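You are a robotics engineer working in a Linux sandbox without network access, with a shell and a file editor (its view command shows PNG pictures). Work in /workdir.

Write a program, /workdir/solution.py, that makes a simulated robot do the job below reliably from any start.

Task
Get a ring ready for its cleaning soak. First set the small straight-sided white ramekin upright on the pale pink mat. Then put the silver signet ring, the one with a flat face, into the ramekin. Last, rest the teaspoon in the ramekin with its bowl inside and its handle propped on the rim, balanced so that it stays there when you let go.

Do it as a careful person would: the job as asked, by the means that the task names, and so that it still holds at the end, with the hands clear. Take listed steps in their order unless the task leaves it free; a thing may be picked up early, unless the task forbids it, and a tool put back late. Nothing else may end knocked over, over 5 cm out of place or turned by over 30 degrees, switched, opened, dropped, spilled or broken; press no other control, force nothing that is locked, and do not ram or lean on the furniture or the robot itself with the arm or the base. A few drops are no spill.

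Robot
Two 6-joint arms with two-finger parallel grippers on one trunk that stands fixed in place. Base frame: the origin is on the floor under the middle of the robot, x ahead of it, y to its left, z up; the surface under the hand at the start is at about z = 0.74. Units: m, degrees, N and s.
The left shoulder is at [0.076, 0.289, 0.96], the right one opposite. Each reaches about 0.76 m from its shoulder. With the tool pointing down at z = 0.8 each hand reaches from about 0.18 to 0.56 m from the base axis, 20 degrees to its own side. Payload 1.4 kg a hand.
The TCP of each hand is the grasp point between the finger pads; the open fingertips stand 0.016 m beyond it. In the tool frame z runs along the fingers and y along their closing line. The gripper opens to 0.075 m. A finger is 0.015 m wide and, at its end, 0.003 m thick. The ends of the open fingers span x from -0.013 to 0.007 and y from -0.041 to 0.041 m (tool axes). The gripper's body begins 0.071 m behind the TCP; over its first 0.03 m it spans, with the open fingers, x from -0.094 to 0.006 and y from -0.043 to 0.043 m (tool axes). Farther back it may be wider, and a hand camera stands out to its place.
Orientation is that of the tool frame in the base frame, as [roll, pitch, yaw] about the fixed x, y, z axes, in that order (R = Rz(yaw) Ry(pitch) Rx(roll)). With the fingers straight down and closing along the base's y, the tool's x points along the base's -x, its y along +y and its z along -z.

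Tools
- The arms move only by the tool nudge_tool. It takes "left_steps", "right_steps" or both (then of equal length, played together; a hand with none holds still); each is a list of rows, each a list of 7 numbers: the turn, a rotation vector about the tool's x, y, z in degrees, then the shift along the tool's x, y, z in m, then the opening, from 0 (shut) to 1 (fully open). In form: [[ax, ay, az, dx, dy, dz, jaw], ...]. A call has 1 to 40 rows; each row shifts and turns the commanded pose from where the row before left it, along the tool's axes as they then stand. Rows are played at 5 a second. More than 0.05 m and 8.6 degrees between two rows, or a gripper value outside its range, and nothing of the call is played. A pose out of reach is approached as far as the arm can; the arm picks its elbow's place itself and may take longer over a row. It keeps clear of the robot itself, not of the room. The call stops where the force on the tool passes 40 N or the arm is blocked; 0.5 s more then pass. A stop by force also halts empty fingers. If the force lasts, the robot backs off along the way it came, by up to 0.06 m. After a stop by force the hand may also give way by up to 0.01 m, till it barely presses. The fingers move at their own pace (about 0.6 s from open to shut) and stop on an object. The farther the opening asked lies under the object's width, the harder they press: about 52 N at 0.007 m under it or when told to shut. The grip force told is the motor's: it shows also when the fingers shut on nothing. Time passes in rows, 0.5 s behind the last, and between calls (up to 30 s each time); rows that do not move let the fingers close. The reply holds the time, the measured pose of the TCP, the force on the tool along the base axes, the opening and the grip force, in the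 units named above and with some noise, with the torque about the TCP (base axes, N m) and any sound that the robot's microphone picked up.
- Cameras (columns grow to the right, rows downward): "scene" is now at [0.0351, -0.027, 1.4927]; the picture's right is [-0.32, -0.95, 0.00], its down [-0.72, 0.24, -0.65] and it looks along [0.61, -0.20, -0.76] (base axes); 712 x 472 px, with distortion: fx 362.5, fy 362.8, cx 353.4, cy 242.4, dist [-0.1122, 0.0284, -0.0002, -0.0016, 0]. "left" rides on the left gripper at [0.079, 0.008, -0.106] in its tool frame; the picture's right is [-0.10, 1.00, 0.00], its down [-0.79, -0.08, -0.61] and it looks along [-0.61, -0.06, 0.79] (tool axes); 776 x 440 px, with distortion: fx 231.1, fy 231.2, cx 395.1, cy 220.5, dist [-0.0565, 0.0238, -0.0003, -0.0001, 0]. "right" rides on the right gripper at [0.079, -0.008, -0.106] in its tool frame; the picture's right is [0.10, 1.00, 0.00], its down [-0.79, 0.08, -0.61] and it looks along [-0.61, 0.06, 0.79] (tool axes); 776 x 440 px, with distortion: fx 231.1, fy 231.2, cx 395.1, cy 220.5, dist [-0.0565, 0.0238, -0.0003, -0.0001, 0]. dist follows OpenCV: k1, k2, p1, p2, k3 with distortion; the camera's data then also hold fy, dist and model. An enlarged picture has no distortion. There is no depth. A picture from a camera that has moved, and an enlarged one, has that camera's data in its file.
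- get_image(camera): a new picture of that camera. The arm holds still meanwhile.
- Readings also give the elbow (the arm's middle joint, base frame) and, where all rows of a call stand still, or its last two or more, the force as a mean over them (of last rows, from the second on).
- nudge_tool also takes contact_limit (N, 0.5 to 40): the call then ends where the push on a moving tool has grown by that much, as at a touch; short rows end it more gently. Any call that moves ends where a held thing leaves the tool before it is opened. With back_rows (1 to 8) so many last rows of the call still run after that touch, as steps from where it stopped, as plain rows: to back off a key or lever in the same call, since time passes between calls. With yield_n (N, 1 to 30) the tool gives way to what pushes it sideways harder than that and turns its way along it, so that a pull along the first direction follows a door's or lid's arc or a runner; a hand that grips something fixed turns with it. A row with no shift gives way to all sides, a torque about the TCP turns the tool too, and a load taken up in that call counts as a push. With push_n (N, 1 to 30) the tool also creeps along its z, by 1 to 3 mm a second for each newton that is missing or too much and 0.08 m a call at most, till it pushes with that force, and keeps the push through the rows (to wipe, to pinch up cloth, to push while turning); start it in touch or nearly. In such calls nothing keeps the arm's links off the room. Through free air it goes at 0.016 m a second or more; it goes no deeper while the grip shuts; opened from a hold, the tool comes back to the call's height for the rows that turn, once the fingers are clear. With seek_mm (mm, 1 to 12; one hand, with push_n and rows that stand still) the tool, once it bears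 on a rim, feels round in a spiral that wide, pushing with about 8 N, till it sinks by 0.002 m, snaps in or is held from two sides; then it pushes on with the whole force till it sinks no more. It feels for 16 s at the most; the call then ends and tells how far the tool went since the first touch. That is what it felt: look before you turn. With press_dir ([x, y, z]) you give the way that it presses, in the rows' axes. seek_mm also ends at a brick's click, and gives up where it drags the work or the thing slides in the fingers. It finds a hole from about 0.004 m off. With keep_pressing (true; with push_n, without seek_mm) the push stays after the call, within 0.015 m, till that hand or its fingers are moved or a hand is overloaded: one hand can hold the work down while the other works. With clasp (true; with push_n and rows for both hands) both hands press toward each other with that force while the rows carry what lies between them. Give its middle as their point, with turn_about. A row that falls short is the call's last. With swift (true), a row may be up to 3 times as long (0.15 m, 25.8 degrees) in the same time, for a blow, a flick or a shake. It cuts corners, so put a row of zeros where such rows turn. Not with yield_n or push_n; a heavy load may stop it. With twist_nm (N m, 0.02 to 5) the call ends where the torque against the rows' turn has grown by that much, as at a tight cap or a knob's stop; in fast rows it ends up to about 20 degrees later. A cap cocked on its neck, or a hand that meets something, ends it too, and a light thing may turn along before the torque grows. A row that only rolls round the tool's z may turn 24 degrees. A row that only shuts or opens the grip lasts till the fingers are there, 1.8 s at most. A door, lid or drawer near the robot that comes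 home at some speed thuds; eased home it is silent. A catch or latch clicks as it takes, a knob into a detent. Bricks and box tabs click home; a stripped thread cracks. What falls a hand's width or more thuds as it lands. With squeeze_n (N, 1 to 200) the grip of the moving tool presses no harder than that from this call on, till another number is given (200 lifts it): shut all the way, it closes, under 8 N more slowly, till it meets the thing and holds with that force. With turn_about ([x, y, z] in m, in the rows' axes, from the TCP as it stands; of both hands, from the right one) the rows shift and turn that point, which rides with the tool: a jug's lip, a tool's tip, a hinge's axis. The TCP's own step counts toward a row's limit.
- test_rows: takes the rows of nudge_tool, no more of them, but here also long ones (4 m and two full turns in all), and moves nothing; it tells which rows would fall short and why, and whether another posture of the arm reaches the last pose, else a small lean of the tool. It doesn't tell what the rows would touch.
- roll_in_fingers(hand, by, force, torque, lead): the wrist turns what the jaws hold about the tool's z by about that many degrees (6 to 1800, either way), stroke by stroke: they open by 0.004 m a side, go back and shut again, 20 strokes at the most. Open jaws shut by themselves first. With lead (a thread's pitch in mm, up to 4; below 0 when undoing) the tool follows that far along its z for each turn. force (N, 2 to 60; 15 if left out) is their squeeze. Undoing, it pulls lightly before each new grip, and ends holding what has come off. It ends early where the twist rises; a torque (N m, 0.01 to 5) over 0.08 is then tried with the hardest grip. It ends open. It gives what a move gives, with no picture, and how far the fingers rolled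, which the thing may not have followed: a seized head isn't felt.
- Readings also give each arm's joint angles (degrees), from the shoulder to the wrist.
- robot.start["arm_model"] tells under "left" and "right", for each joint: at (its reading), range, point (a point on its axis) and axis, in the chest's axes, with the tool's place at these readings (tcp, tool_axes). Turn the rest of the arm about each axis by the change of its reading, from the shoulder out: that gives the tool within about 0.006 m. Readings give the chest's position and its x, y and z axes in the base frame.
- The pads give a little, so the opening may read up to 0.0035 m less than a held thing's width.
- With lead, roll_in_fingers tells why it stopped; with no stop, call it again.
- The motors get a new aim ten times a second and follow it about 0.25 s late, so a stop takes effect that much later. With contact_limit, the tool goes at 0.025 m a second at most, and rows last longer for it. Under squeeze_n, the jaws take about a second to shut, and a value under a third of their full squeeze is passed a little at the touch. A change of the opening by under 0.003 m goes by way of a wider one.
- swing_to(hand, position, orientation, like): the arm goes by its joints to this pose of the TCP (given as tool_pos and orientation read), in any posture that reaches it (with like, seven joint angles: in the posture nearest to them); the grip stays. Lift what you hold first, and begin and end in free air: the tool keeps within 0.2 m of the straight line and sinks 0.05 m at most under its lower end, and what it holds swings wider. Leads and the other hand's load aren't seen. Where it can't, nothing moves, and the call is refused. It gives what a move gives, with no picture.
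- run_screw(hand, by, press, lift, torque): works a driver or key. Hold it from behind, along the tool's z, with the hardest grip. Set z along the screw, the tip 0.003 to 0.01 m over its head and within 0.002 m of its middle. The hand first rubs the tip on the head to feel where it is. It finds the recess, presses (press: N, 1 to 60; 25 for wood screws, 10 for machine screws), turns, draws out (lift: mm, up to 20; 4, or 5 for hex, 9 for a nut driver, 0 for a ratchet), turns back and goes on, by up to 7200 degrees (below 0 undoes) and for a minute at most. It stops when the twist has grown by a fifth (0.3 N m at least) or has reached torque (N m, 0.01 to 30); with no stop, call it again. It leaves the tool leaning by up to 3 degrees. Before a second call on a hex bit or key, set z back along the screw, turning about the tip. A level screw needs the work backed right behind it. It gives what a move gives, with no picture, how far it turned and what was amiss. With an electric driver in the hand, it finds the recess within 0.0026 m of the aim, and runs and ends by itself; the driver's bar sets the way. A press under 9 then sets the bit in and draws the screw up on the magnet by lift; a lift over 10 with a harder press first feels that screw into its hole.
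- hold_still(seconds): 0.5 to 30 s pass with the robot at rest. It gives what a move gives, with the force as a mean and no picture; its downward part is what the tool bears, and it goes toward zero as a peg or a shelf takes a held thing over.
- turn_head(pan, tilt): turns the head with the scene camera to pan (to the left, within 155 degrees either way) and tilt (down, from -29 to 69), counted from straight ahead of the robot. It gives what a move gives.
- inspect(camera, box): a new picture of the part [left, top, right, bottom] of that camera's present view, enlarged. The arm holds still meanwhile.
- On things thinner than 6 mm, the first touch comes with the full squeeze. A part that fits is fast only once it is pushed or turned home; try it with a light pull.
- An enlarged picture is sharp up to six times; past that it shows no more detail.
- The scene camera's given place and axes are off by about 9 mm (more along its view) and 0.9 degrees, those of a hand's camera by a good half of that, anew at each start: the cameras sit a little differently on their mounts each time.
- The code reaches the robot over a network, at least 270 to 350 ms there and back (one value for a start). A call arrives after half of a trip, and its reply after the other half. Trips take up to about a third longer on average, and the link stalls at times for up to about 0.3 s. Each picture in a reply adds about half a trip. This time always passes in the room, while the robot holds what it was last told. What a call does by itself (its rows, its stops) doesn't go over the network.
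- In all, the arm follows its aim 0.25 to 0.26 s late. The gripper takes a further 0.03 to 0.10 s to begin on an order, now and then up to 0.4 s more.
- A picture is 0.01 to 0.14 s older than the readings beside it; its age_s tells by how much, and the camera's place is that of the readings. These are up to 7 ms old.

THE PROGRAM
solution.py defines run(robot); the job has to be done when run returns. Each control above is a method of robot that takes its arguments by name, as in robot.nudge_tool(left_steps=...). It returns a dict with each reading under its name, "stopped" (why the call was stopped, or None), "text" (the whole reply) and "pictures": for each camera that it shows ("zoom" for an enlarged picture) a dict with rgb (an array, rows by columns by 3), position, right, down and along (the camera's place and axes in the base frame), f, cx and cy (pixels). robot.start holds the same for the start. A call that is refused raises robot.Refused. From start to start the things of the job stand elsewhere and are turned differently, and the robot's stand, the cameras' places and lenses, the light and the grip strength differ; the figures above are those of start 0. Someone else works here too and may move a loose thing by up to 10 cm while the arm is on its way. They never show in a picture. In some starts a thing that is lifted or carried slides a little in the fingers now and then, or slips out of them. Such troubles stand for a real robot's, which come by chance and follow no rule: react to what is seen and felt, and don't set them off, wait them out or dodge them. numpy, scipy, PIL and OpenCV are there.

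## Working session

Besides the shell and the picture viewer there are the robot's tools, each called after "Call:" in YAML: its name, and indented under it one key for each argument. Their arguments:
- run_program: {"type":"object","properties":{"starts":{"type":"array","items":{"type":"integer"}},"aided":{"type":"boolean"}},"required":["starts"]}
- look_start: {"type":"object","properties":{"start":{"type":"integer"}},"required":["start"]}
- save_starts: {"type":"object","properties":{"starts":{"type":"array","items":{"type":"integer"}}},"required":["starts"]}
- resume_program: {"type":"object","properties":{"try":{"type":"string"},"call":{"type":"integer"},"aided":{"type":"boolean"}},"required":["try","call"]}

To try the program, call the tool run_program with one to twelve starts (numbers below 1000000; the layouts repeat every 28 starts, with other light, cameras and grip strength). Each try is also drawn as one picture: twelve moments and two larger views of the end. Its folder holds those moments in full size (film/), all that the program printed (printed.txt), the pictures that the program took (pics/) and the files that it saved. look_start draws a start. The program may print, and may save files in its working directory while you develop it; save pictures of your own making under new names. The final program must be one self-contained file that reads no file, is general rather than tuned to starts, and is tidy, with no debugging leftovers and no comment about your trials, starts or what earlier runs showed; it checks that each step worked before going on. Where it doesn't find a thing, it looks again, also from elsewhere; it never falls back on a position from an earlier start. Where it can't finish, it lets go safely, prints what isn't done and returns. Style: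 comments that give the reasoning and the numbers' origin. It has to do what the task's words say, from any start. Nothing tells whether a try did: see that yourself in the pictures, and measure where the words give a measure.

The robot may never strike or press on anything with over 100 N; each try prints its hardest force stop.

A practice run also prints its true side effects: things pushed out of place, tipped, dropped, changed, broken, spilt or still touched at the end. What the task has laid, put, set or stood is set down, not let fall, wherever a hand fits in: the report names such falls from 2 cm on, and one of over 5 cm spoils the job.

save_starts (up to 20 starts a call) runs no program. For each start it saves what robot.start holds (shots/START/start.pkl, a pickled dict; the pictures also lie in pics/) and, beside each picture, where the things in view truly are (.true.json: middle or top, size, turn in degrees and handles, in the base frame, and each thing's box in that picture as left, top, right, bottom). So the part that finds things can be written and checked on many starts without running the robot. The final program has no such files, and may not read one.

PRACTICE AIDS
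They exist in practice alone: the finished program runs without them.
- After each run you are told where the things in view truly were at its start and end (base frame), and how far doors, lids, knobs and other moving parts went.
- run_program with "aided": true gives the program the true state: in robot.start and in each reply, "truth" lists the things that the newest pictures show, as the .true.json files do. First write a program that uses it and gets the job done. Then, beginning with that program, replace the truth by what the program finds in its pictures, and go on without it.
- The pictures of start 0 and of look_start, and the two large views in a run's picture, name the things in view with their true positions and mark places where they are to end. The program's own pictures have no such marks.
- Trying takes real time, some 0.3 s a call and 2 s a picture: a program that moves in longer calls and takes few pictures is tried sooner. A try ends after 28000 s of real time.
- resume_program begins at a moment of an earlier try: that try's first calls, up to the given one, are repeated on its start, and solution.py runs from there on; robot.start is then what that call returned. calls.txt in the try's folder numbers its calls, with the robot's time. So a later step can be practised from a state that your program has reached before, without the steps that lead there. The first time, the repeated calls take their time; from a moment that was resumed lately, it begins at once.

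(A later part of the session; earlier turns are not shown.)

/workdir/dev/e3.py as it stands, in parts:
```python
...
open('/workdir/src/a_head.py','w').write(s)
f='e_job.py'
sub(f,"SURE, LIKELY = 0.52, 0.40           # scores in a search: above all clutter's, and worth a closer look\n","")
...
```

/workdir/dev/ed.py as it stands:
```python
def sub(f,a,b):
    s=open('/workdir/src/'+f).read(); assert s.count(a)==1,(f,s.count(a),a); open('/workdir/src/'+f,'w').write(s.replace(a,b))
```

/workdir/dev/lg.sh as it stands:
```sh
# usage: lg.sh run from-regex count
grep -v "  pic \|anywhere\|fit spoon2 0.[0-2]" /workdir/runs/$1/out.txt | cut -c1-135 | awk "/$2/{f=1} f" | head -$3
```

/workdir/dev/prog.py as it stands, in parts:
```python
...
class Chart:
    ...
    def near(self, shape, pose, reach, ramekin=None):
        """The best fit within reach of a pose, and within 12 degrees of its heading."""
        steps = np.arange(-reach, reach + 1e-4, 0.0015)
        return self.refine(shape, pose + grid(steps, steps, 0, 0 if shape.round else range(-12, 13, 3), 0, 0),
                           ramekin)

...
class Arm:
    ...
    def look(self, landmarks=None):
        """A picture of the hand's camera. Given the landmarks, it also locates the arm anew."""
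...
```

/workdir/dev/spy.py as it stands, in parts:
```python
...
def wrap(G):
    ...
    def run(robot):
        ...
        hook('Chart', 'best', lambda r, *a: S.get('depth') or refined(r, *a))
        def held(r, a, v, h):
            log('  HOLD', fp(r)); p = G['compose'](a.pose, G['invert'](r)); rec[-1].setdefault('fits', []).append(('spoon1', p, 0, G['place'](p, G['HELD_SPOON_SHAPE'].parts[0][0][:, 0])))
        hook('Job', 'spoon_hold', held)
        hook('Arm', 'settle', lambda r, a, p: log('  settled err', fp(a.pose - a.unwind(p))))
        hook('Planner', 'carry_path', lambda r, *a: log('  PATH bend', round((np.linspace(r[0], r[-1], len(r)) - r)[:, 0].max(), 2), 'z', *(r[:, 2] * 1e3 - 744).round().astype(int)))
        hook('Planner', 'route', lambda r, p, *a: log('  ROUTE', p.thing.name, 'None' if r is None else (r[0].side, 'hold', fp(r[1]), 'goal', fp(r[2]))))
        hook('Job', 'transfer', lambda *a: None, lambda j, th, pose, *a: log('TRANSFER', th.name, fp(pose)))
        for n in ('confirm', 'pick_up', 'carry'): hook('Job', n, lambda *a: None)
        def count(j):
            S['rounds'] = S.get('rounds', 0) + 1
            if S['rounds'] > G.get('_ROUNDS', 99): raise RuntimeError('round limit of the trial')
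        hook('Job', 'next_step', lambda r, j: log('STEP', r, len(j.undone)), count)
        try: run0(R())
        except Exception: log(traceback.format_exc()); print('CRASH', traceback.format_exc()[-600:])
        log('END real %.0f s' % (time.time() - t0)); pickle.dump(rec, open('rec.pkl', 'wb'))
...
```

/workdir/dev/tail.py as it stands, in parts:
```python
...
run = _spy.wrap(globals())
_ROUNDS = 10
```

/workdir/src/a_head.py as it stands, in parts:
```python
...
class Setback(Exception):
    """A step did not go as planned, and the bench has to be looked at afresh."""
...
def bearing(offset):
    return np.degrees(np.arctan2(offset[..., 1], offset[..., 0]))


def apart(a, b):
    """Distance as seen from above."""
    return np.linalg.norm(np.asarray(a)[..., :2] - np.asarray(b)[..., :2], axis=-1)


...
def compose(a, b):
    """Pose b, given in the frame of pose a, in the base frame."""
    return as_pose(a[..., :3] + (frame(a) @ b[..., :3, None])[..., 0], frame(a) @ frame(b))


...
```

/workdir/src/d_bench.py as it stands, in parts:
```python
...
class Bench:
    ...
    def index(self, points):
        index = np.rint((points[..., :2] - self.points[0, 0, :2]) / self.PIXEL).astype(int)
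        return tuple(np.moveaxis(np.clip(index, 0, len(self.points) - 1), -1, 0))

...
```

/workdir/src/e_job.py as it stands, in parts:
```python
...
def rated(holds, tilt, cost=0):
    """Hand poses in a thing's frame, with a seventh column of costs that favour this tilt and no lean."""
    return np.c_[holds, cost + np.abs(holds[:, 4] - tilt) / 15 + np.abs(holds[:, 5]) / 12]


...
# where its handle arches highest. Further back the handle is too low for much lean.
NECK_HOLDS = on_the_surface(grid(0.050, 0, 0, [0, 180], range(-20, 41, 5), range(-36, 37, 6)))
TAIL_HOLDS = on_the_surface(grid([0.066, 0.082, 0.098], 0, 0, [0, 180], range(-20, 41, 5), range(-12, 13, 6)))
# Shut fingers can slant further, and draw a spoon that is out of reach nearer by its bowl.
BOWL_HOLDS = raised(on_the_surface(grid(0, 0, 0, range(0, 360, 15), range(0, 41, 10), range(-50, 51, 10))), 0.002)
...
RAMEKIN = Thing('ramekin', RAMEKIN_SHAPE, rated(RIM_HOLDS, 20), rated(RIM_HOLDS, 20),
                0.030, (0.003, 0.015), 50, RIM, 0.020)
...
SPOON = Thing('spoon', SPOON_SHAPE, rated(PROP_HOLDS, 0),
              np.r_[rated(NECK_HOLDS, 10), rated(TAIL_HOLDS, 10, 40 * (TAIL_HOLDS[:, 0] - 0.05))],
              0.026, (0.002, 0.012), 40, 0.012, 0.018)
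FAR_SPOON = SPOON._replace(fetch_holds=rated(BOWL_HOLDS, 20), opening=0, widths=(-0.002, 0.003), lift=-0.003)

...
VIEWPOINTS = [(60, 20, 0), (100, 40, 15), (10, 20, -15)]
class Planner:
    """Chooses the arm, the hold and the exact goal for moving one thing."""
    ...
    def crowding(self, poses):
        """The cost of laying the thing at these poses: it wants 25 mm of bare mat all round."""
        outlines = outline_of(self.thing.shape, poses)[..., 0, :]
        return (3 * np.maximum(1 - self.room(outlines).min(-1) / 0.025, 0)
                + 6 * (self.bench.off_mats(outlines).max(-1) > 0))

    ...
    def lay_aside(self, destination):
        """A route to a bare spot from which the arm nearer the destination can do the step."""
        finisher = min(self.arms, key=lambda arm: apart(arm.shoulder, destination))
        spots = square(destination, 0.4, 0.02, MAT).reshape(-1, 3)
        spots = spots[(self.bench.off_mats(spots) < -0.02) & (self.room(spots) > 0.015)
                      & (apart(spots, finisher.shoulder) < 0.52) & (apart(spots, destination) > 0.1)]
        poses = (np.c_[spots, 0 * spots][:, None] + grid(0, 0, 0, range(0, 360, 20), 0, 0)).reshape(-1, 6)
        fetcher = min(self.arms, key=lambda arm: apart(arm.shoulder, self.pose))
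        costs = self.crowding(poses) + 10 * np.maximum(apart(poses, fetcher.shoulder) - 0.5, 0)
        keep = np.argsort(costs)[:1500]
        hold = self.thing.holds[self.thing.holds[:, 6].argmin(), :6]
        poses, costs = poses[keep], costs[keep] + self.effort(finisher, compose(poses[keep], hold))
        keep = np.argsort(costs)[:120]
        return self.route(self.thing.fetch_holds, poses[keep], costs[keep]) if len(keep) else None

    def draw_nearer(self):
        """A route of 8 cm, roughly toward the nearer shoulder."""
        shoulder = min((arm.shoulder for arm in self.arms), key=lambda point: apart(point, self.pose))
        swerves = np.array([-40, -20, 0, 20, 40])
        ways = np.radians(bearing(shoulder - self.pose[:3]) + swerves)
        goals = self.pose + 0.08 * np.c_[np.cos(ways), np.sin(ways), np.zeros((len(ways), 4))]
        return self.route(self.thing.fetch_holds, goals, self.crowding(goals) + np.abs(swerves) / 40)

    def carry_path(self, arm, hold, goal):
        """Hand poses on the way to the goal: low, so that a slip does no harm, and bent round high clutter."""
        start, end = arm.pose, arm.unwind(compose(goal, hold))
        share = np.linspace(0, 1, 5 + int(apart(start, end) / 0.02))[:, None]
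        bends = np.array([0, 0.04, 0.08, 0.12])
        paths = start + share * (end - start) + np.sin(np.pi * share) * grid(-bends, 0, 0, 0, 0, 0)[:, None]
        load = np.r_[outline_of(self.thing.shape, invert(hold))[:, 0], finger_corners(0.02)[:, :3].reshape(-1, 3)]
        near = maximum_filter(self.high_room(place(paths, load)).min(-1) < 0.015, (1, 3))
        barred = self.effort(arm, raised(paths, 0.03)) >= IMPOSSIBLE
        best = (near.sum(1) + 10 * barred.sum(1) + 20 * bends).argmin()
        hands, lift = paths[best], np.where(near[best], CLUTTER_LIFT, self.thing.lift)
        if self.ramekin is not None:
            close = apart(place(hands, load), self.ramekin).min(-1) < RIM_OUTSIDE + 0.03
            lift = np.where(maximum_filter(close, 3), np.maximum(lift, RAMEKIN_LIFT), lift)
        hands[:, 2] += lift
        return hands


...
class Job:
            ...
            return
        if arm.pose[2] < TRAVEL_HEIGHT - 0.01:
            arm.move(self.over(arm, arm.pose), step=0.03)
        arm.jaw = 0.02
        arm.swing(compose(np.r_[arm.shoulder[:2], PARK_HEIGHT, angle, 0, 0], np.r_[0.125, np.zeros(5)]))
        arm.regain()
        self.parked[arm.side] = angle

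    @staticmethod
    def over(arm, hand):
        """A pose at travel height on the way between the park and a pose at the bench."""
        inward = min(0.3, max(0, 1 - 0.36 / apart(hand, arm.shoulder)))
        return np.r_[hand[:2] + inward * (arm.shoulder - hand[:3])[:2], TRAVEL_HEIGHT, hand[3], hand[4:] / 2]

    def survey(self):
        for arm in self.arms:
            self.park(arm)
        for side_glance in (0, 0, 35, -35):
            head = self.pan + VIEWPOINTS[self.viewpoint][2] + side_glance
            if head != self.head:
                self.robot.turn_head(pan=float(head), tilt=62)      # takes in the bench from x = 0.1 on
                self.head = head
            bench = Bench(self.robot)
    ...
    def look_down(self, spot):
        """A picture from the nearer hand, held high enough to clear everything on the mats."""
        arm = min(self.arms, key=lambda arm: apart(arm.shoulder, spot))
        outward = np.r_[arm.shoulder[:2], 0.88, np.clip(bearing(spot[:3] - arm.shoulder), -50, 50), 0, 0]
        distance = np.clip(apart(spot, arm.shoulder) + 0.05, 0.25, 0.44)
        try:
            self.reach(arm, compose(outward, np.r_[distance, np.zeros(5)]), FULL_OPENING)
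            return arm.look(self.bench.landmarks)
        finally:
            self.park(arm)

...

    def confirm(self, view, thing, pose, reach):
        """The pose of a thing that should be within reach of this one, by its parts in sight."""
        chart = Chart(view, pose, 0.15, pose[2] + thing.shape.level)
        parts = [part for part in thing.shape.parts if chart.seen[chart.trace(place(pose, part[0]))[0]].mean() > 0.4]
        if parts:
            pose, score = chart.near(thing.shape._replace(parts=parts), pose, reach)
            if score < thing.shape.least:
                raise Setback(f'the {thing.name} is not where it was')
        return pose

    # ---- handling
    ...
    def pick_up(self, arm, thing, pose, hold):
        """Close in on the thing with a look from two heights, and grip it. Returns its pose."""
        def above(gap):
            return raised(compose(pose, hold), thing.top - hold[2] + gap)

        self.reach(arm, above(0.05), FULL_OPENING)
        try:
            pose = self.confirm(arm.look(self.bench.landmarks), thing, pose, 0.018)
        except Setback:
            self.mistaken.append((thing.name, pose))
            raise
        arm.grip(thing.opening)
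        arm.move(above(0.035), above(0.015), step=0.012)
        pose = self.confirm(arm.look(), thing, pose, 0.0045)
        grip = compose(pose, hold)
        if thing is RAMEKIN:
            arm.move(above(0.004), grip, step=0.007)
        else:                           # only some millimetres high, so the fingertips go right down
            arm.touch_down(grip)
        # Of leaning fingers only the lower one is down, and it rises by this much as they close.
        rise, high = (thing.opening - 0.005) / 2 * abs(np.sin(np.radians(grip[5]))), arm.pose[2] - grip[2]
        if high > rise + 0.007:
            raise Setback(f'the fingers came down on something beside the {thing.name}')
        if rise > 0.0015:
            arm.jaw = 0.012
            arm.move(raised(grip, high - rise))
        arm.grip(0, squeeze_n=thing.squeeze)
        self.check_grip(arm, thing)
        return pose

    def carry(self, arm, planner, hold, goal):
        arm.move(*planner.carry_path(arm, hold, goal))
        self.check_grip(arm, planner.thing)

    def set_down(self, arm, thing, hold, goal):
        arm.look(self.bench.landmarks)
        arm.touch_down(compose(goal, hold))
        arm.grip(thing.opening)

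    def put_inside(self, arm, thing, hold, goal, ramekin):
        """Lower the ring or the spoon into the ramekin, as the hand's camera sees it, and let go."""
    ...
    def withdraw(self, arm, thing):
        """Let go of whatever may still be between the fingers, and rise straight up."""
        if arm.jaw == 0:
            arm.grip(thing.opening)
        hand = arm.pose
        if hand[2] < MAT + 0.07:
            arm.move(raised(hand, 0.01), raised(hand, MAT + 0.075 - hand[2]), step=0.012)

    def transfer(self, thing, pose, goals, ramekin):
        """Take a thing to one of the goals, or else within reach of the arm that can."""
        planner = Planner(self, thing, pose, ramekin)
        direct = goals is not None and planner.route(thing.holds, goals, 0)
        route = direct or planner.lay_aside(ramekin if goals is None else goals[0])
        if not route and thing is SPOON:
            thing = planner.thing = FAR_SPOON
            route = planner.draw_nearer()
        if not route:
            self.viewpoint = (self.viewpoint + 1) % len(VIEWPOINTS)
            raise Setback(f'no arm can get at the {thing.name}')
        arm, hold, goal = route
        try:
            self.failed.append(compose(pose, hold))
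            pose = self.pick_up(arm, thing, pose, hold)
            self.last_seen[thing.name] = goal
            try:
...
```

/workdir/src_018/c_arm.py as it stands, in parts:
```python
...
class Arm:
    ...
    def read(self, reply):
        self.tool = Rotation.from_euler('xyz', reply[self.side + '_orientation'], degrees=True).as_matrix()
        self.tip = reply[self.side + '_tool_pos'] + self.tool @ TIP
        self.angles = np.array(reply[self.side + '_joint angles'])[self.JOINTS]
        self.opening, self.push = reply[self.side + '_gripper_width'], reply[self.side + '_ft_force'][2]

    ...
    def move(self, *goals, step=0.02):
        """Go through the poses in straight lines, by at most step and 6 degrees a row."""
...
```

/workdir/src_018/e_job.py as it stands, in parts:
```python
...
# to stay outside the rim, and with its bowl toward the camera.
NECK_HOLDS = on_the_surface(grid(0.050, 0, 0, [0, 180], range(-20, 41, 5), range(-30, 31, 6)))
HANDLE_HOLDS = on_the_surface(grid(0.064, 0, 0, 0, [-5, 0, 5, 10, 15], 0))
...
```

```bash
cd /workdir; for s in 0 5 26; do echo == $s; bash dev/lg.sh 020_start$s TRANSFER 300 | grep -E "TRANSFER|ROUTE|PATH|touched|SETBACK|TRUE spoon|grip 0 |TEXT" | cut -c1-140 | head -50; done
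```

```text
== 0
    7 c6 TRANSFER spoon (622.7 119.2 740.0 | 338 0 0)
    7 c6   ROUTE spoon ('left', 'hold', '(0.0 0.0 5.0 | 0 30 0)', 'goal', '(580.0 186.9 740.0 | 338 0 0)')
   22 c10   grip 0 -> 0.0001 (621.9 118.3 798.7 | -22 30 -0)
   26 c14       TRUE spoon (0.669, 0.097, 0.749) 158.0 4
   27 c15       TRUE spoon (0.668, 0.097, 0.75) 158.0 5
   28 c16       TRUE spoon (0.669, 0.096, 0.75) 158.0 5
   28 c16   touched (621.3 122.1 746.6 | -13 30 -0) err (0.2 -0.6 1.6 | -0 -0 -0) F [-9.2, 4.6, 3.5]
   29 c17   grip 0 -> 0.0001 (621.4 122.1 746.8 | -13 30 -0)
   29 c17   PATH bend 0.0 z 0 0 -1 -1 -1 -1 -2 -2
   32 c18       TRUE spoon (0.614, 0.128, 0.758) 128.0 23
   33 c20       TRUE spoon (0.614, 0.127, 0.749) 126.0 18
   34 c21       TRUE spoon (0.612, 0.131, 0.765) 127.0 28
   35 c22       TRUE spoon (0.612, 0.13, 0.762) 127.0 25
   35 c22   touched (582.5 186.6 745.2 | -22 31 0) err (2.4 -0.3 0.2 | 0 1 0) F [-7.6, 1.7, 4.4]
   36 c23   grip 0 -> 0.0001 (582.7 186.8 745.4 | -22 31 0)
   37 c24   grip 0 -> 0.0001 (582.7 186.8 745.4 | -22 31 0)
   40 c25       TRUE spoon (0.612, 0.128, 0.747) 125.0 18
   47 c32 TRANSFER spoon (580.6 168.4 740.0 | 307 0 0)
   47 c32   ROUTE spoon None
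   47 c32   ROUTE spoon ('left', 'hold', '(0.0 0.0 4.1 | 45 20 0)', 'goal', '(503.0 188.0 740.0 | 307 0 0)')
   62 c36   grip 0 -> 0.0 (581.4 169.1 799.4 | -8 20 0)
   66 c39       TRUE spoon (0.611, 0.127, 0.749) 124.0 6
   67 c40       TRUE spoon (0.611, 0.127, 0.75) 124.0 6
   68 c41       TRUE spoon (0.611, 0.127, 0.75) 124.0 7
   68 c41   touched (588.1 175.6 746.5 | -12 20 0) err (-0.2 0.9 2.5 | 0 0 0) F [-1.1, 1.4, 3.7]
   69 c42       TRUE spoon (0.611, 0.127, 0.75) 124.0 6
   69 c42   grip 0 -> 0.0 (588.2 175.6 746.5 | -12 20 0)
   69 c42   PATH bend 0.0 z 0 -1 -1 -1 -2 -2 -2 -3 -3
   72 c43       TRUE spoon (0.585, 0.144, 0.747) 138.0 1
   72 c44       TRUE spoon (0.585, 0.144, 0.747) 138.0 0
   78 c50   touched (500.5 188.4 745.8 | -8 19 0) err (-2.4 0.4 1.8 | -0 -1 0) F [-6.9, 2.5, 4.4]
   79 c51   grip 0 -> 0.0 (500.5 188.4 745.8 | -8 19 0)
   80 c52   grip 0 -> 0.0 (500.5 188.4 745.8 | -8 19 0)
   88 c58 TRANSFER spoon (546.9 178.3 740.0 | 318 0 0)
   88 c58   ROUTE spoon None
   88 c58   ROUTE spoon ('left', 'hold', '(0.0 0.0 4.1 | 60 20 0)', 'goal', '(499.9 243.0 740.0 | 318 0 0)')
  102 c62   grip 0 -> 0.0 (545.7 175.8 797.3 | 18 20 0)
  107 c67       TRUE spoon (0.584, 0.143, 0.749) 137.0 12
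  108 c68   touched (550.5 182.1 745.7 | 18 20 0) err (0.1 0.3 1.6 | 0 0 0) F [-1.1, 0.8, 2.7]
  109 c69   grip 0 -> 0.0 (550.5 182.1 745.7 | 18 20 0)
  109 c69   PATH bend 0.0 z -1 -2 -2 -2 -2 -2 -3 -3
  111 c70       TRUE spoon (0.578, 0.223, 0.772) 175.0 30
  111 c71       TRUE spoon (0.578, 0.223, 0.771) 175.0 29
  114 c72       TRUE spoon (0.584, 0.222, 0.755) 175.0 19
  114 c73       TRUE spoon (0.584, 0.222, 0.755) 175.0 20
  116 c74   touched (498.7 244.2 745.2 | 18 20 0) err (-1.2 1.2 1.2 | -0 -0 0) F [-6.0, 0.7, 4.5]
  116 c75   grip 0 -> 0.0 (498.7 244.2 745.2 | 18 20 0)
  117 c76   grip 0 -> 0.0 (498.7 244.2 745.2 | 18 20 0)
== 5
    7 c6 TRANSFER spoon (669.6 36.6 740.0 | 100 0 0)
    7 c6   ROUTE spoon ('left', 'hold', '(0.0 0.0 7.3 | 255 40 -20)', 'goal', '(596.2 68.3 740.0 | 100 0 0)')
   22 c10   grip 0 -> 0.0002 (669.1 35.7 796.1 | -5 40 -20)
   25 c13       TRUE spoon (0.661, 0.081, 0.747) -81.0 13
   27 c15   touched (679.2 37.9 750.6 | -2 41 -20) err (2.9 -0.6 3.3 | -0 1 -0) F [-11.0, 4.2, 4.0]
   28 c16   grip 0 -> 0.0002 (679.3 37.9 750.9 | -2 41 -20)
   28 c16   PATH bend 0.0 z 4 3 3 3 2 2 1 1 0
   30 c17       TRUE spoon (0.615, 0.099, 0.747) -117.0 18
   32 c19       TRUE spoon (0.614, 0.099, 0.747) -117.0 18
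   33 c20       TRUE spoon (0.612, 0.101, 0.748) -117.0 39
   34 c21       TRUE spoon (0.615, 0.099, 0.747) -117.0 18
   34 c21   touched (597.2 66.2 746.6 | -5 41 -20) err (1.0 -2.1 -0.7 | -0 1 -0) F [-6.5, 0.9, 3.1]
   35 c22   grip 0 -> 0.0002 (597.2 66.0 746.7 | -5 41 -20)
   36 c23   grip 0 -> 0.0002 (597.3 66.0 746.6 | -5 41 -20)
   46 c29 TRANSFER spoon (594.4 59.0 740.0 | 62 0 0)
   46 c29   ROUTE spoon None
   46 c29   ROUTE spoon ('left', 'hold', '(0.0 0.0 5.0 | 270 30 0)', 'goal', '(537.1 114.8 740.0 | 62 0 0)')
   60 c33   grip 0 -> 0.0001 (593.6 57.7 800.0 | -28 30 -0)
   65 c37       TRUE spoon (0.614, 0.099, 0.747) -117.0 18
   66 c38       TRUE spoon (0.615, 0.099, 0.747) -117.0 18
   66 c38   touched (594.6 60.9 745.5 | -26 30 0) err (-0.2 -1.3 0.5 | -0 0 0) F [-6.6, 3.4, 4.5]
   67 c39   grip 0 -> 0.0001 (594.8 61.0 745.7 | -26 30 0)
   67 c39   PATH bend 0.0 z -1 -1 -1 -2 -2 -2 -2 -2
   69 c40       TRUE spoon (0.577, 0.135, 0.748) -131.0 26
   71 c42       TRUE spoon (0.578, 0.134, 0.747) -131.0 18
   73 c44   touched (535.7 114.4 747.0 | -28 30 0) err (-1.4 -0.4 2.0 | -0 -0 0) F [-7.4, 3.4, 5.4]
   74 c45   grip 0 -> 0.0001 (535.7 114.4 747.0 | -28 30 0)
   75 c46   grip 0 -> 0.0001 (535.7 114.4 747.0 | -28 30 0)
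   84 c52 TRANSFER spoon (548.3 101.1 740.0 | 49 0 0)
   84 c52   ROUTE spoon ('left', 'hold', '(82.0 0.0 1.7 | 180 -20 0)', 'goal', '(321.9 -73.4 744.0 | 80 0 0)')
  107 c61   touched (606.1 163.7 744.2 | -131 -20 0) err (0.2 -0.5 2.5 | 0 -0 0) F [-0.3, -0.7, 2.9]
  108 c62       TRUE spoon (0.579, 0.134, 0.747) -131.0 2
  108 c62   grip 0 -> 0.0072 (607.4 164.2 744.5 | -131 -20 0)
  108 c62   PATH bend 0.0 z 19 19 19 19 19 47 47 47 47 47 47 47 47 47 47 47 20 20 20 20
  114 c63       TRUE spoon (0.328, -0.025, 0.76) -100.0 2
  116 c65       TRUE spoon (0.325, -0.033, 0.752) -100.0 3
  118 c67       TRUE spoon (0.325, -0.033, 0.751) -100.0 4
  118 c68   touched (336.6 6.9 749.1 | -100 -20 0) err (0.4 -0.5 3.4 | -0 -0 0) F [-0.4, 2.4, 4.7]
  120 c69       TRUE spoon (0.325, -0.033, 0.751) -100.0 0
== 26
    8 c7 TRANSFER spoon (706.3 176.7 740.0 | 210 0 0)
    8 c7   ROUTE spoon ('left', 'hold', '(0.0 0.0 5.9 | 150 40 0)', 'goal', '(627.7 191.6 740.0 | 210 0 0)')
   23 c11   grip 0 -> 0.0002 (700.7 174.7 786.6 | 0 39 0)
   27 c15       TRUE spoon (0.659, 0.159, 0.747) 30.0 6
   28 c16       TRUE spoon (0.662, 0.157, 0.747) 31.0 18
   28 c16   touched (708.9 174.4 750.0 | -1 41 -0) err (3.1 -0.5 4.2 | 0 1 -0) F [-6.3, 0.9, 4.3]
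   29 c17       TRUE spoon (0.662, 0.158, 0.747) 31.0 18
   29 c17   grip 0 -> 0.0002 (709.0 174.4 750.0 | -1 41 -0)
   29 c17   PATH bend 0.0 z 3 3 2 1 1 0 0 -1 -1
   32 c18       TRUE spoon (0.617, 0.163, 0.747) 37.0 13
   38 c24   touched (629.1 191.4 745.2 | 0 40 0) err (1.4 -0.2 -0.6 | -0 -0 0) F [-7.9, 0.9, 3.9]
   39 c25   grip 0 -> 0.0002 (629.1 191.4 745.2 | 0 40 0)
   40 c26   grip 0 -> 0.0002 (629.1 191.4 745.2 | 0 40 0)
   48 c32 TRANSFER spoon (659.0 184.8 740.0 | 220 0 0)
   48 c32   ROUTE spoon ('left', 'hold', '(98.0 0.0 3.9 | 180 40 0)', 'goal', '(408.7 -25.7 744.0 | 60 0 0)')
   62 c38   SETBACK in confirm the spoon is not where it was
   71 c44 TRANSFER spoon (657.6 184.6 740.0 | 218 0 0)
   71 c44   ROUTE spoon ('left', 'hold', '(82.0 0.0 3.9 | 180 40 0)', 'goal', '(408.2 -25.7 744.0 | 60 0 0)')
   85 c50   SETBACK in confirm the spoon is not where it was
```

```bash
cd /workdir; sed -n '/c32 TRANSFER/,$p' runs/020_start26/out.txt | grep -E "pic|fit|locate|move|SETB" | cut -c1-140 | head -36; cat dev/show.py
```

```text
   55 c33   move left (425.6 178.1 919.4 | 39 20 0) err (-0.7 2.4 -0.6 | -0 -0 0) F [-7.1, 3.9, -3.0] w 0.0745
   58 c34   move left (582.8 121.3 798.1 | 39 40 -0) err (-0.6 -1.2 -3.9 | -0 -0 -0) F [-5.5, 3.6, 0.5] w 0.0745
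   58 c35   pic 10 left 
   58 c35   locate left 40 shift [ 0.6 -3.8 -2.4] skew [ 1.9  1.1 -1.3]
   58 c35   fit spoon2 0.49 (662.3 185.3 740.0 | 217 0 0)
   62 c37   move left (584.4 127.5 768.9 | 37 40 -0) err (0.4 1.2 1.9 | 0 -0 -0) F [-6.6, 2.9, 2.6] w 0.0258
   62 c38   pic 11 left 
   62 c38   fit spoon2 0.34 (655.8 186.8 740.0 | 219 0 0)
   62 c38   SETBACK in confirm the spoon is not where it was
   65 c39   move left (582.6 128.9 816.3 | 37 40 -0) err (-1.9 1.4 -2.7 | -0 -0 0) F [1.5, -1.0, -3.5] w 0.0258
   67 c40   move left (422.5 181.6 919.9 | 37 20 0) err (-3.3 1.4 -0.1 | -0 -0 0) F [-2.7, 0.1, -2.0] w 0.0258
   71 c41   move left (122.8 409.3 956.7 | 60 0 0) err (0.3 1.1 1.7 | 0 0 0) F [0.8, -1.2, -0.1] w 0.0197
   71 c42   pic 12 scene 
   71 c43   pic 13 scene zoom
   71 c43   fit ramekin 0.89 (348.2 54.3 744.0 | 0 0 0)
   71 c44   pic 14 scene zoom
   71 c44   fit spoon2 0.62 (657.6 184.6 740.0 | 218 0 0)
   78 c45   move left (431.7 184.2 920.2 | 38 20 0) err (-1.7 0.7 0.2 | -0 -0 0) F [0.1, 0.1, -0.9] w 0.0748
   81 c46   move left (592.4 133.7 800.8 | 38 40 0) err (-1.1 0.1 -1.2 | -0 -0 0) F [-10.6, 5.6, 1.0] w 0.0748
   81 c47   pic 15 left 
   81 c47   locate left 32 shift [ 0.6 -4.  -2.5] skew [ 1.9  1.2 -1.3]
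   81 c47   fit spoon2 0.53 (664.1 186.1 740.0 | 216 0 0)
   85 c49   move left (597.1 138.4 764.9 | 37 40 0) err (-1.1 1.1 -2.1 | 0 -0 0) F [1.0, -1.7, 1.4] w 0.0256
   85 c50   pic 16 left 
   85 c50   fit spoon2 0.39 (662.1 189.9 740.0 | 218 0 0)
   85 c50   SETBACK in confirm the spoon is not where it was
   88 c51   move left (596.5 139.1 818.0 | 37 40 0) err (-0.6 0.7 -1.0 | -0 -0 0) F [-2.0, 0.7, -2.7] w 0.0256
   90 c52   move left (434.7 189.1 920.0 | 37 19 0) err (-0.9 1.7 -0.0 | 0 -0 0) F [2.3, -2.1, -0.3] w 0.0256
   94 c53   move left (121.7 407.3 956.1 | 60 0 0) err (-0.8 -0.9 1.1 | -0 0 0) F [3.7, 2.1, 2.3] w 0.02
   94 c54   pic 17 scene 
   94 c55   pic 18 scene zoom
   94 c55   fit ramekin 0.89 (348.7 54.3 744.0 | 0 0 0)
   94 c56   pic 19 scene zoom
   94 c56   fit spoon2 0.61 (659.3 185.0 740.0 | 220 0 0)
# usage: show.py run n1 n2 ... : crops with fits
import sys; sys.path.insert(0,'/workdir/dev')
from off import *
run=sys.argv[1]; R=load(run); ims=[];lab=[]
for a in sys.argv[2:]:
    bare=a.endswith('b'); r=R[int(a.rstrip('b'))]; v=view(run,r); f=r.get('fits',[])
    if not f: ims.append(cv2.copyMakeBorder(v.rgb.astype(np.uint8),0,v.rgb.shape[1]-v.rgb.shape[0],0,0,0)); lab.append(a); continue
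    pts=np.concatenate([x[3] for x in f]); px=v.project(pts); c=pts.mean(0)
    half=max(np.abs(px-v.project(c)).max()*1.15,45)
    ims.append(crop(v,c,half,[] if bare else [x[3] for x in f])); lab.append(a+' '+' '.join('%s %.2f'%(x[0],x[2]) for x in f))
mont(ims,'a',min(3,len(ims)),450,lab)
```

```bash
cd /workdir; python3 dev/show.py 020_start26 10 11 11b 15 16 16b
```

```text
(no output)
```

View /workdir/v/a.jpg

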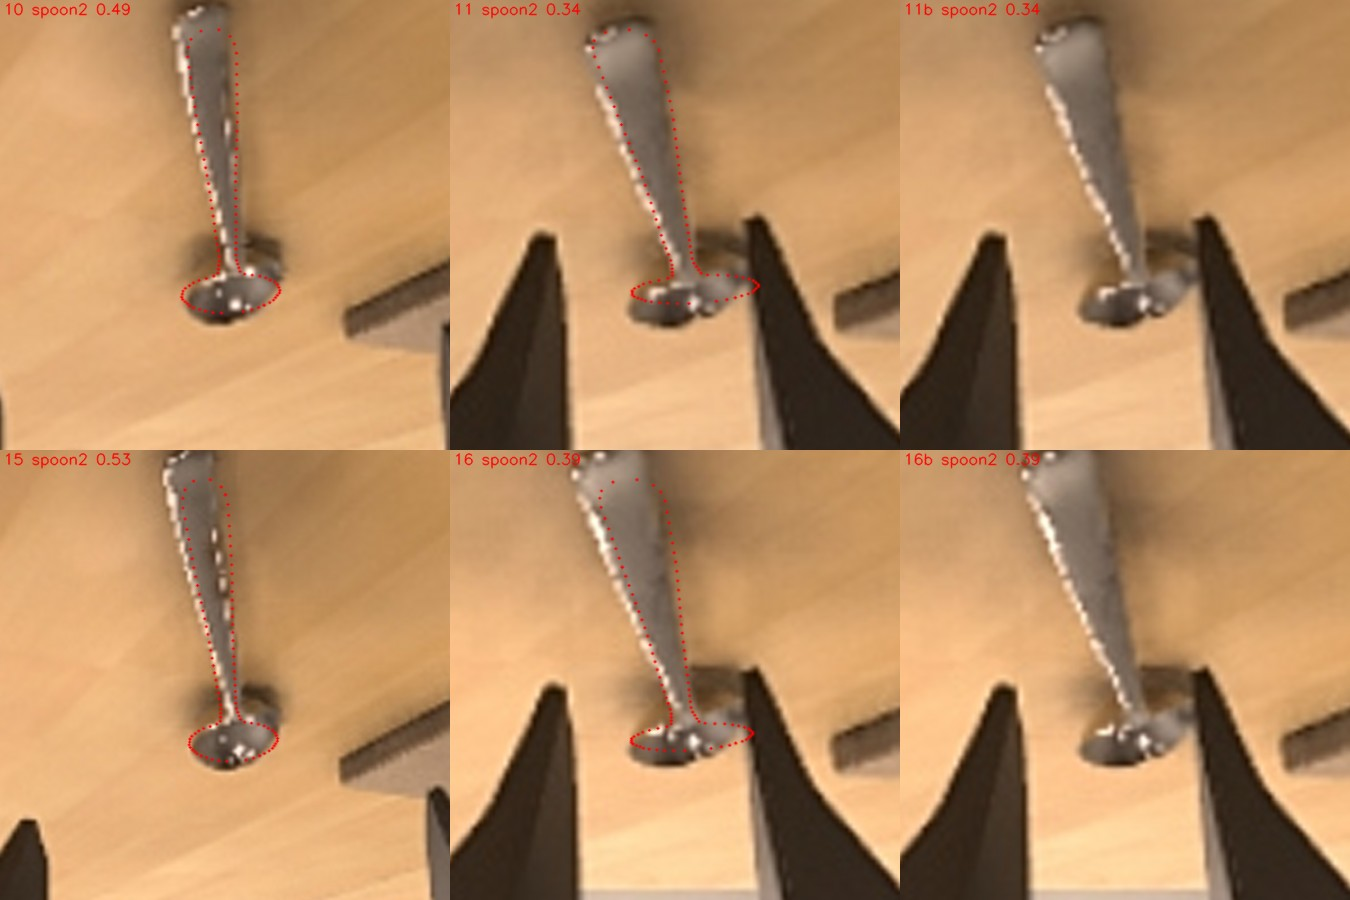

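```bash
cd /workdir/dev; python3 - <<'E'
from ed import sub
sub('e_job.py', 'range(-20, 41, 5), range(-36, 37, 6)))', 'range(-20, 41, 5), range(-30, 31, 6)))')
sub('e_job.py', 'range(-20, 41, 5), range(-12, 13, 6)))', 'range(-20, 41, 5), [-6, 0, 6]))')
sub('e_job.py', 'widths=(-0.002, 0.003), lift=-0.003)', 'widths=(-0.002, 0.003), lift=0)')
sub('e_job.py', '''    def confirm(self, view, thing, pose, reach):
        """The pose of a thing that should be within reach of this one, by its parts in sight."""
''', '''    @staticmethod
    def confirm(view, thing, pose, reach, share=1):
        """The pose of a thing that should be within reach of this one, by its parts in sight.

        A fit with only the given share of the usual score leaves the pose as it is.
        """
''')
sub('e_job.py', '''            pose, score = chart.near(thing.shape._replace(parts=parts), pose, reach)
            if score < thing.shape.least:
                raise Setback(f'the {thing.name} is not where it was')
        return pose
''', '''            found, score = chart.near(thing.shape._replace(parts=parts), pose, reach)
            if score > thing.shape.least:
                return found
            if score < share * thing.shape.least:
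                raise Setback(f'the {thing.name} is not where it was')
        return pose
''')
sub('e_job.py', '''        pose = self.confirm(arm.look(), thing, pose, 0.0045)
''', '''        pose = self.confirm(arm.look(), thing, pose, 0.0045, 0.6)       # a view this low fits less well
''')
sub('e_job.py', '''        if not route and thing is SPOON:
            thing = planner.thing = FAR_SPOON
            route = planner.draw_nearer()
''', '''        far = all(apart(arm.shoulder, pose) > 0.58 for arm in self.arms)
        if thing is SPOON and far and (not route or len(self.failed) % 3 == 2):     # every third attempt
            planner.thing = FAR_SPOON
            drag = planner.draw_nearer()
            direct, route = (None, drag) if drag else (direct, route)
''')
E
grep -n "def transfer" -A45 ../src/e_job.py
```

```text
381:    def transfer(self, thing, pose, goals, ramekin):
382-        """Take a thing to one of the goals, or else within reach of the arm that can."""
383-        planner = Planner(self, thing, pose, ramekin)
384-        direct = goals is not None and planner.route(thing.holds, goals, 0)
385-        route = direct or planner.lay_aside(ramekin if goals is None else goals[0])
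386-        far = all(apart(arm.shoulder, pose) > 0.58 for arm in self.arms)
387-        if thing is SPOON and far and (not route or len(self.failed) % 3 == 2):     # every third attempt
388-            planner.thing = FAR_SPOON
389-            drag = planner.draw_nearer()
390-            direct, route = (None, drag) if drag else (direct, route)
391-        if not route:
392-            self.viewpoint = (self.viewpoint + 1) % len(VIEWPOINTS)
393-            raise Setback(f'no arm can get at the {thing.name}')
394-        arm, hold, goal = route
395-        try:
396-            self.failed.append(compose(pose, hold))
397-            pose = self.pick_up(arm, thing, pose, hold)
398-            self.last_seen[thing.name] = goal
399-            try:
400-                self.carry(arm, planner, hold, goal)
401-                if direct and thing is not RAMEKIN:
402-                    self.put_inside(arm, thing, hold, goal, ramekin)
403-                else:
404-                    self.set_down(arm, thing, hold, goal)
405-            except Setback:
406-                if arm.jaw == 0 and arm.opening > thing.widths[0]:      # still held: back where it lay
407-                    self.carry(arm, planner, hold, pose)
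408-                    self.set_down(arm, thing, hold, pose)
409-                    self.last_seen[thing.name] = pose
410-                raise
411-            self.failed.pop()
412-        finally:
413-            self.withdraw(arm, thing)
414-
415-    # ---- deciding
416-
417-    def place_for_ramekin(self, pose):
418-        """The barest place near the middle of the pink mat, a little toward the other mat if free."""
419-        blue, pink = self.bench.mats
420-        steps = np.arange(-0.04, 0.041, 0.01)
421-        places = np.r_[pink[:3], 0, 0, 0] + grid(steps, steps, 0, 0, 0, 0)
422-        wished = pink + 0.025 * (blue - pink) / apart(blue, pink)
423-        crowding = Planner(self, RAMEKIN, pose, pose).crowding(places)
424-        return places[(crowding + 30 * apart(places, wished)).argmin()]
425-
426-    def next_step(self):
```

```bash
cd /workdir/dev; python3 - <<'E'
from ed import sub
import re
s=open('../src/e_job.py').read()
a=s.index('    def draw_nearer(self):'); b=s.index('    def carry_path(')
s=s[:a]+s[b:]
a=s.index('    def transfer(self'); b=s.index('    # ---- deciding')
s=s[:a]+'''    def draw_nearer(self, pose, ramekin):
        """Draw a spoon that lies far off 8 cm toward the nearer shoulder. False if that can't be done."""
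        shoulder = self.nearer_arm(pose).shoulder
        planner, swerves = Planner(self, FAR_SPOON, pose, ramekin), np.arange(-40, 41, 20)
        ways = np.radians(bearing(shoulder - pose[:3]) + swerves)
        goals = pose + 0.08 * np.c_[np.cos(ways), np.sin(ways), np.zeros((len(ways), 4))]
        route = planner.route(FAR_SPOON.holds, goals, planner.crowding(goals) + np.abs(swerves) / 40)
        if not route or apart(shoulder, pose) < 0.58:           # nearer in, the finger would meet the mat
            return False
        arm, hold, goal = route
        self.failed.clear()
        try:
            self.pick_up(arm, FAR_SPOON, pose, hold)
            arm.move(compose(goal, hold), step=0.01)
        finally:
            self.withdraw(arm, FAR_SPOON)
        return True

    def transfer(self, thing, pose, goals, ramekin):
        """Take a thing to one of the goals, or else within reach of the arm that can."""
        planner = Planner(self, thing, pose, ramekin)
        direct = goals is not None and planner.route(thing.holds, goals, 0)
        route = direct or planner.lay_aside(self.nearer_arm(ramekin if goals is None else goals[0]),
                                            ramekin if goals is None else goals[0])
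        if thing is SPOON and (not route or len(self.failed) > 1) and self.draw_nearer(pose, ramekin):
            return
        if not route:
            self.viewpoint = (self.viewpoint + 1) % len(VIEWPOINTS)
            raise Setback(f'no arm can get at the {thing.name}')
        arm, hold, goal = route
        try:
            self.failed.append(compose(pose, hold))
            pose = self.pick_up(arm, thing, pose, hold)
            self.last_seen[thing.name] = goal
            try:
                self.carry(arm, planner, hold, goal)
                if direct and thing is not RAMEKIN:
                    self.put_inside(arm, thing, hold, goal, ramekin)
                else:
                    self.set_down(arm, thing, hold, goal)
            except Setback:
                if arm.jaw == 0 and arm.opening > thing.widths[0]:      # still held: back where it lay
                    self.carry(arm, planner, hold, pose)
                    self.set_down(arm, thing, hold, pose)
                    self.last_seen[thing.name] = pose
                raise
            self.failed.clear()
        finally:
            self.withdraw(arm, thing)

'''+s[b:]
open('../src/e_job.py','w').write(s)
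sub('e_job.py', '''planner.lay_aside(self.nearer_arm(ramekin if goals is None else goals[0]),
                                            ramekin if goals is None else goals[0])''', '''planner.lay_aside(ramekin if goals is None else goals[0])''')
sub('e_job.py', '''FAR_SPOON = SPOON._replace(fetch_holds=rated(BOWL_HOLDS, 20), opening=0, widths=(-0.002, 0.003), lift=0)''',
 '''FAR_SPOON = SPOON._replace(holds=rated(BOWL_HOLDS, 20), opening=0, widths=(-0.002, 0.003))''')
sub('e_job.py', '''        finisher = min(self.arms, key=lambda arm: apart(arm.shoulder, destination))
''', '''        fetcher, finisher = nearer(self.arms, self.pose), nearer(self.arms, destination)
''')
sub('e_job.py', '''        fetcher = min(self.arms, key=lambda arm: apart(arm.shoulder, self.pose))
''', '')
sub('e_job.py', '''        arm = min(self.arms, key=lambda arm: apart(arm.shoulder, spot))
''', '''        arm = nearer(self.arms, spot)
''')
sub('e_job.py', 'self.nearer_arm(pose).shoulder', 'nearer(self.arms, pose).shoulder')
s=open('../src/c_arm.py').read()
s+='''

def nearer(arms, spot):
    return min(arms, key=lambda arm: apart(arm.shoulder, spot))
'''
open('../src/c_arm.py','w').write(s)
E
cd ..; sed -i "s/        for n in ('confirm', 'pick_up', 'carry')/        hook('Job', 'draw_nearer', lambda r, *a: log('DRAG', r))\n        for n in ('confirm', 'pick_up', 'carry')/" dev/spy.py; sed -i 's/_ROUNDS = 10/_ROUNDS = 12/' dev/tail.py; bash build.sh; python3 -c "import sys; sys.path.insert(0,'dev'); import prog"
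```

```text
(no output)
```

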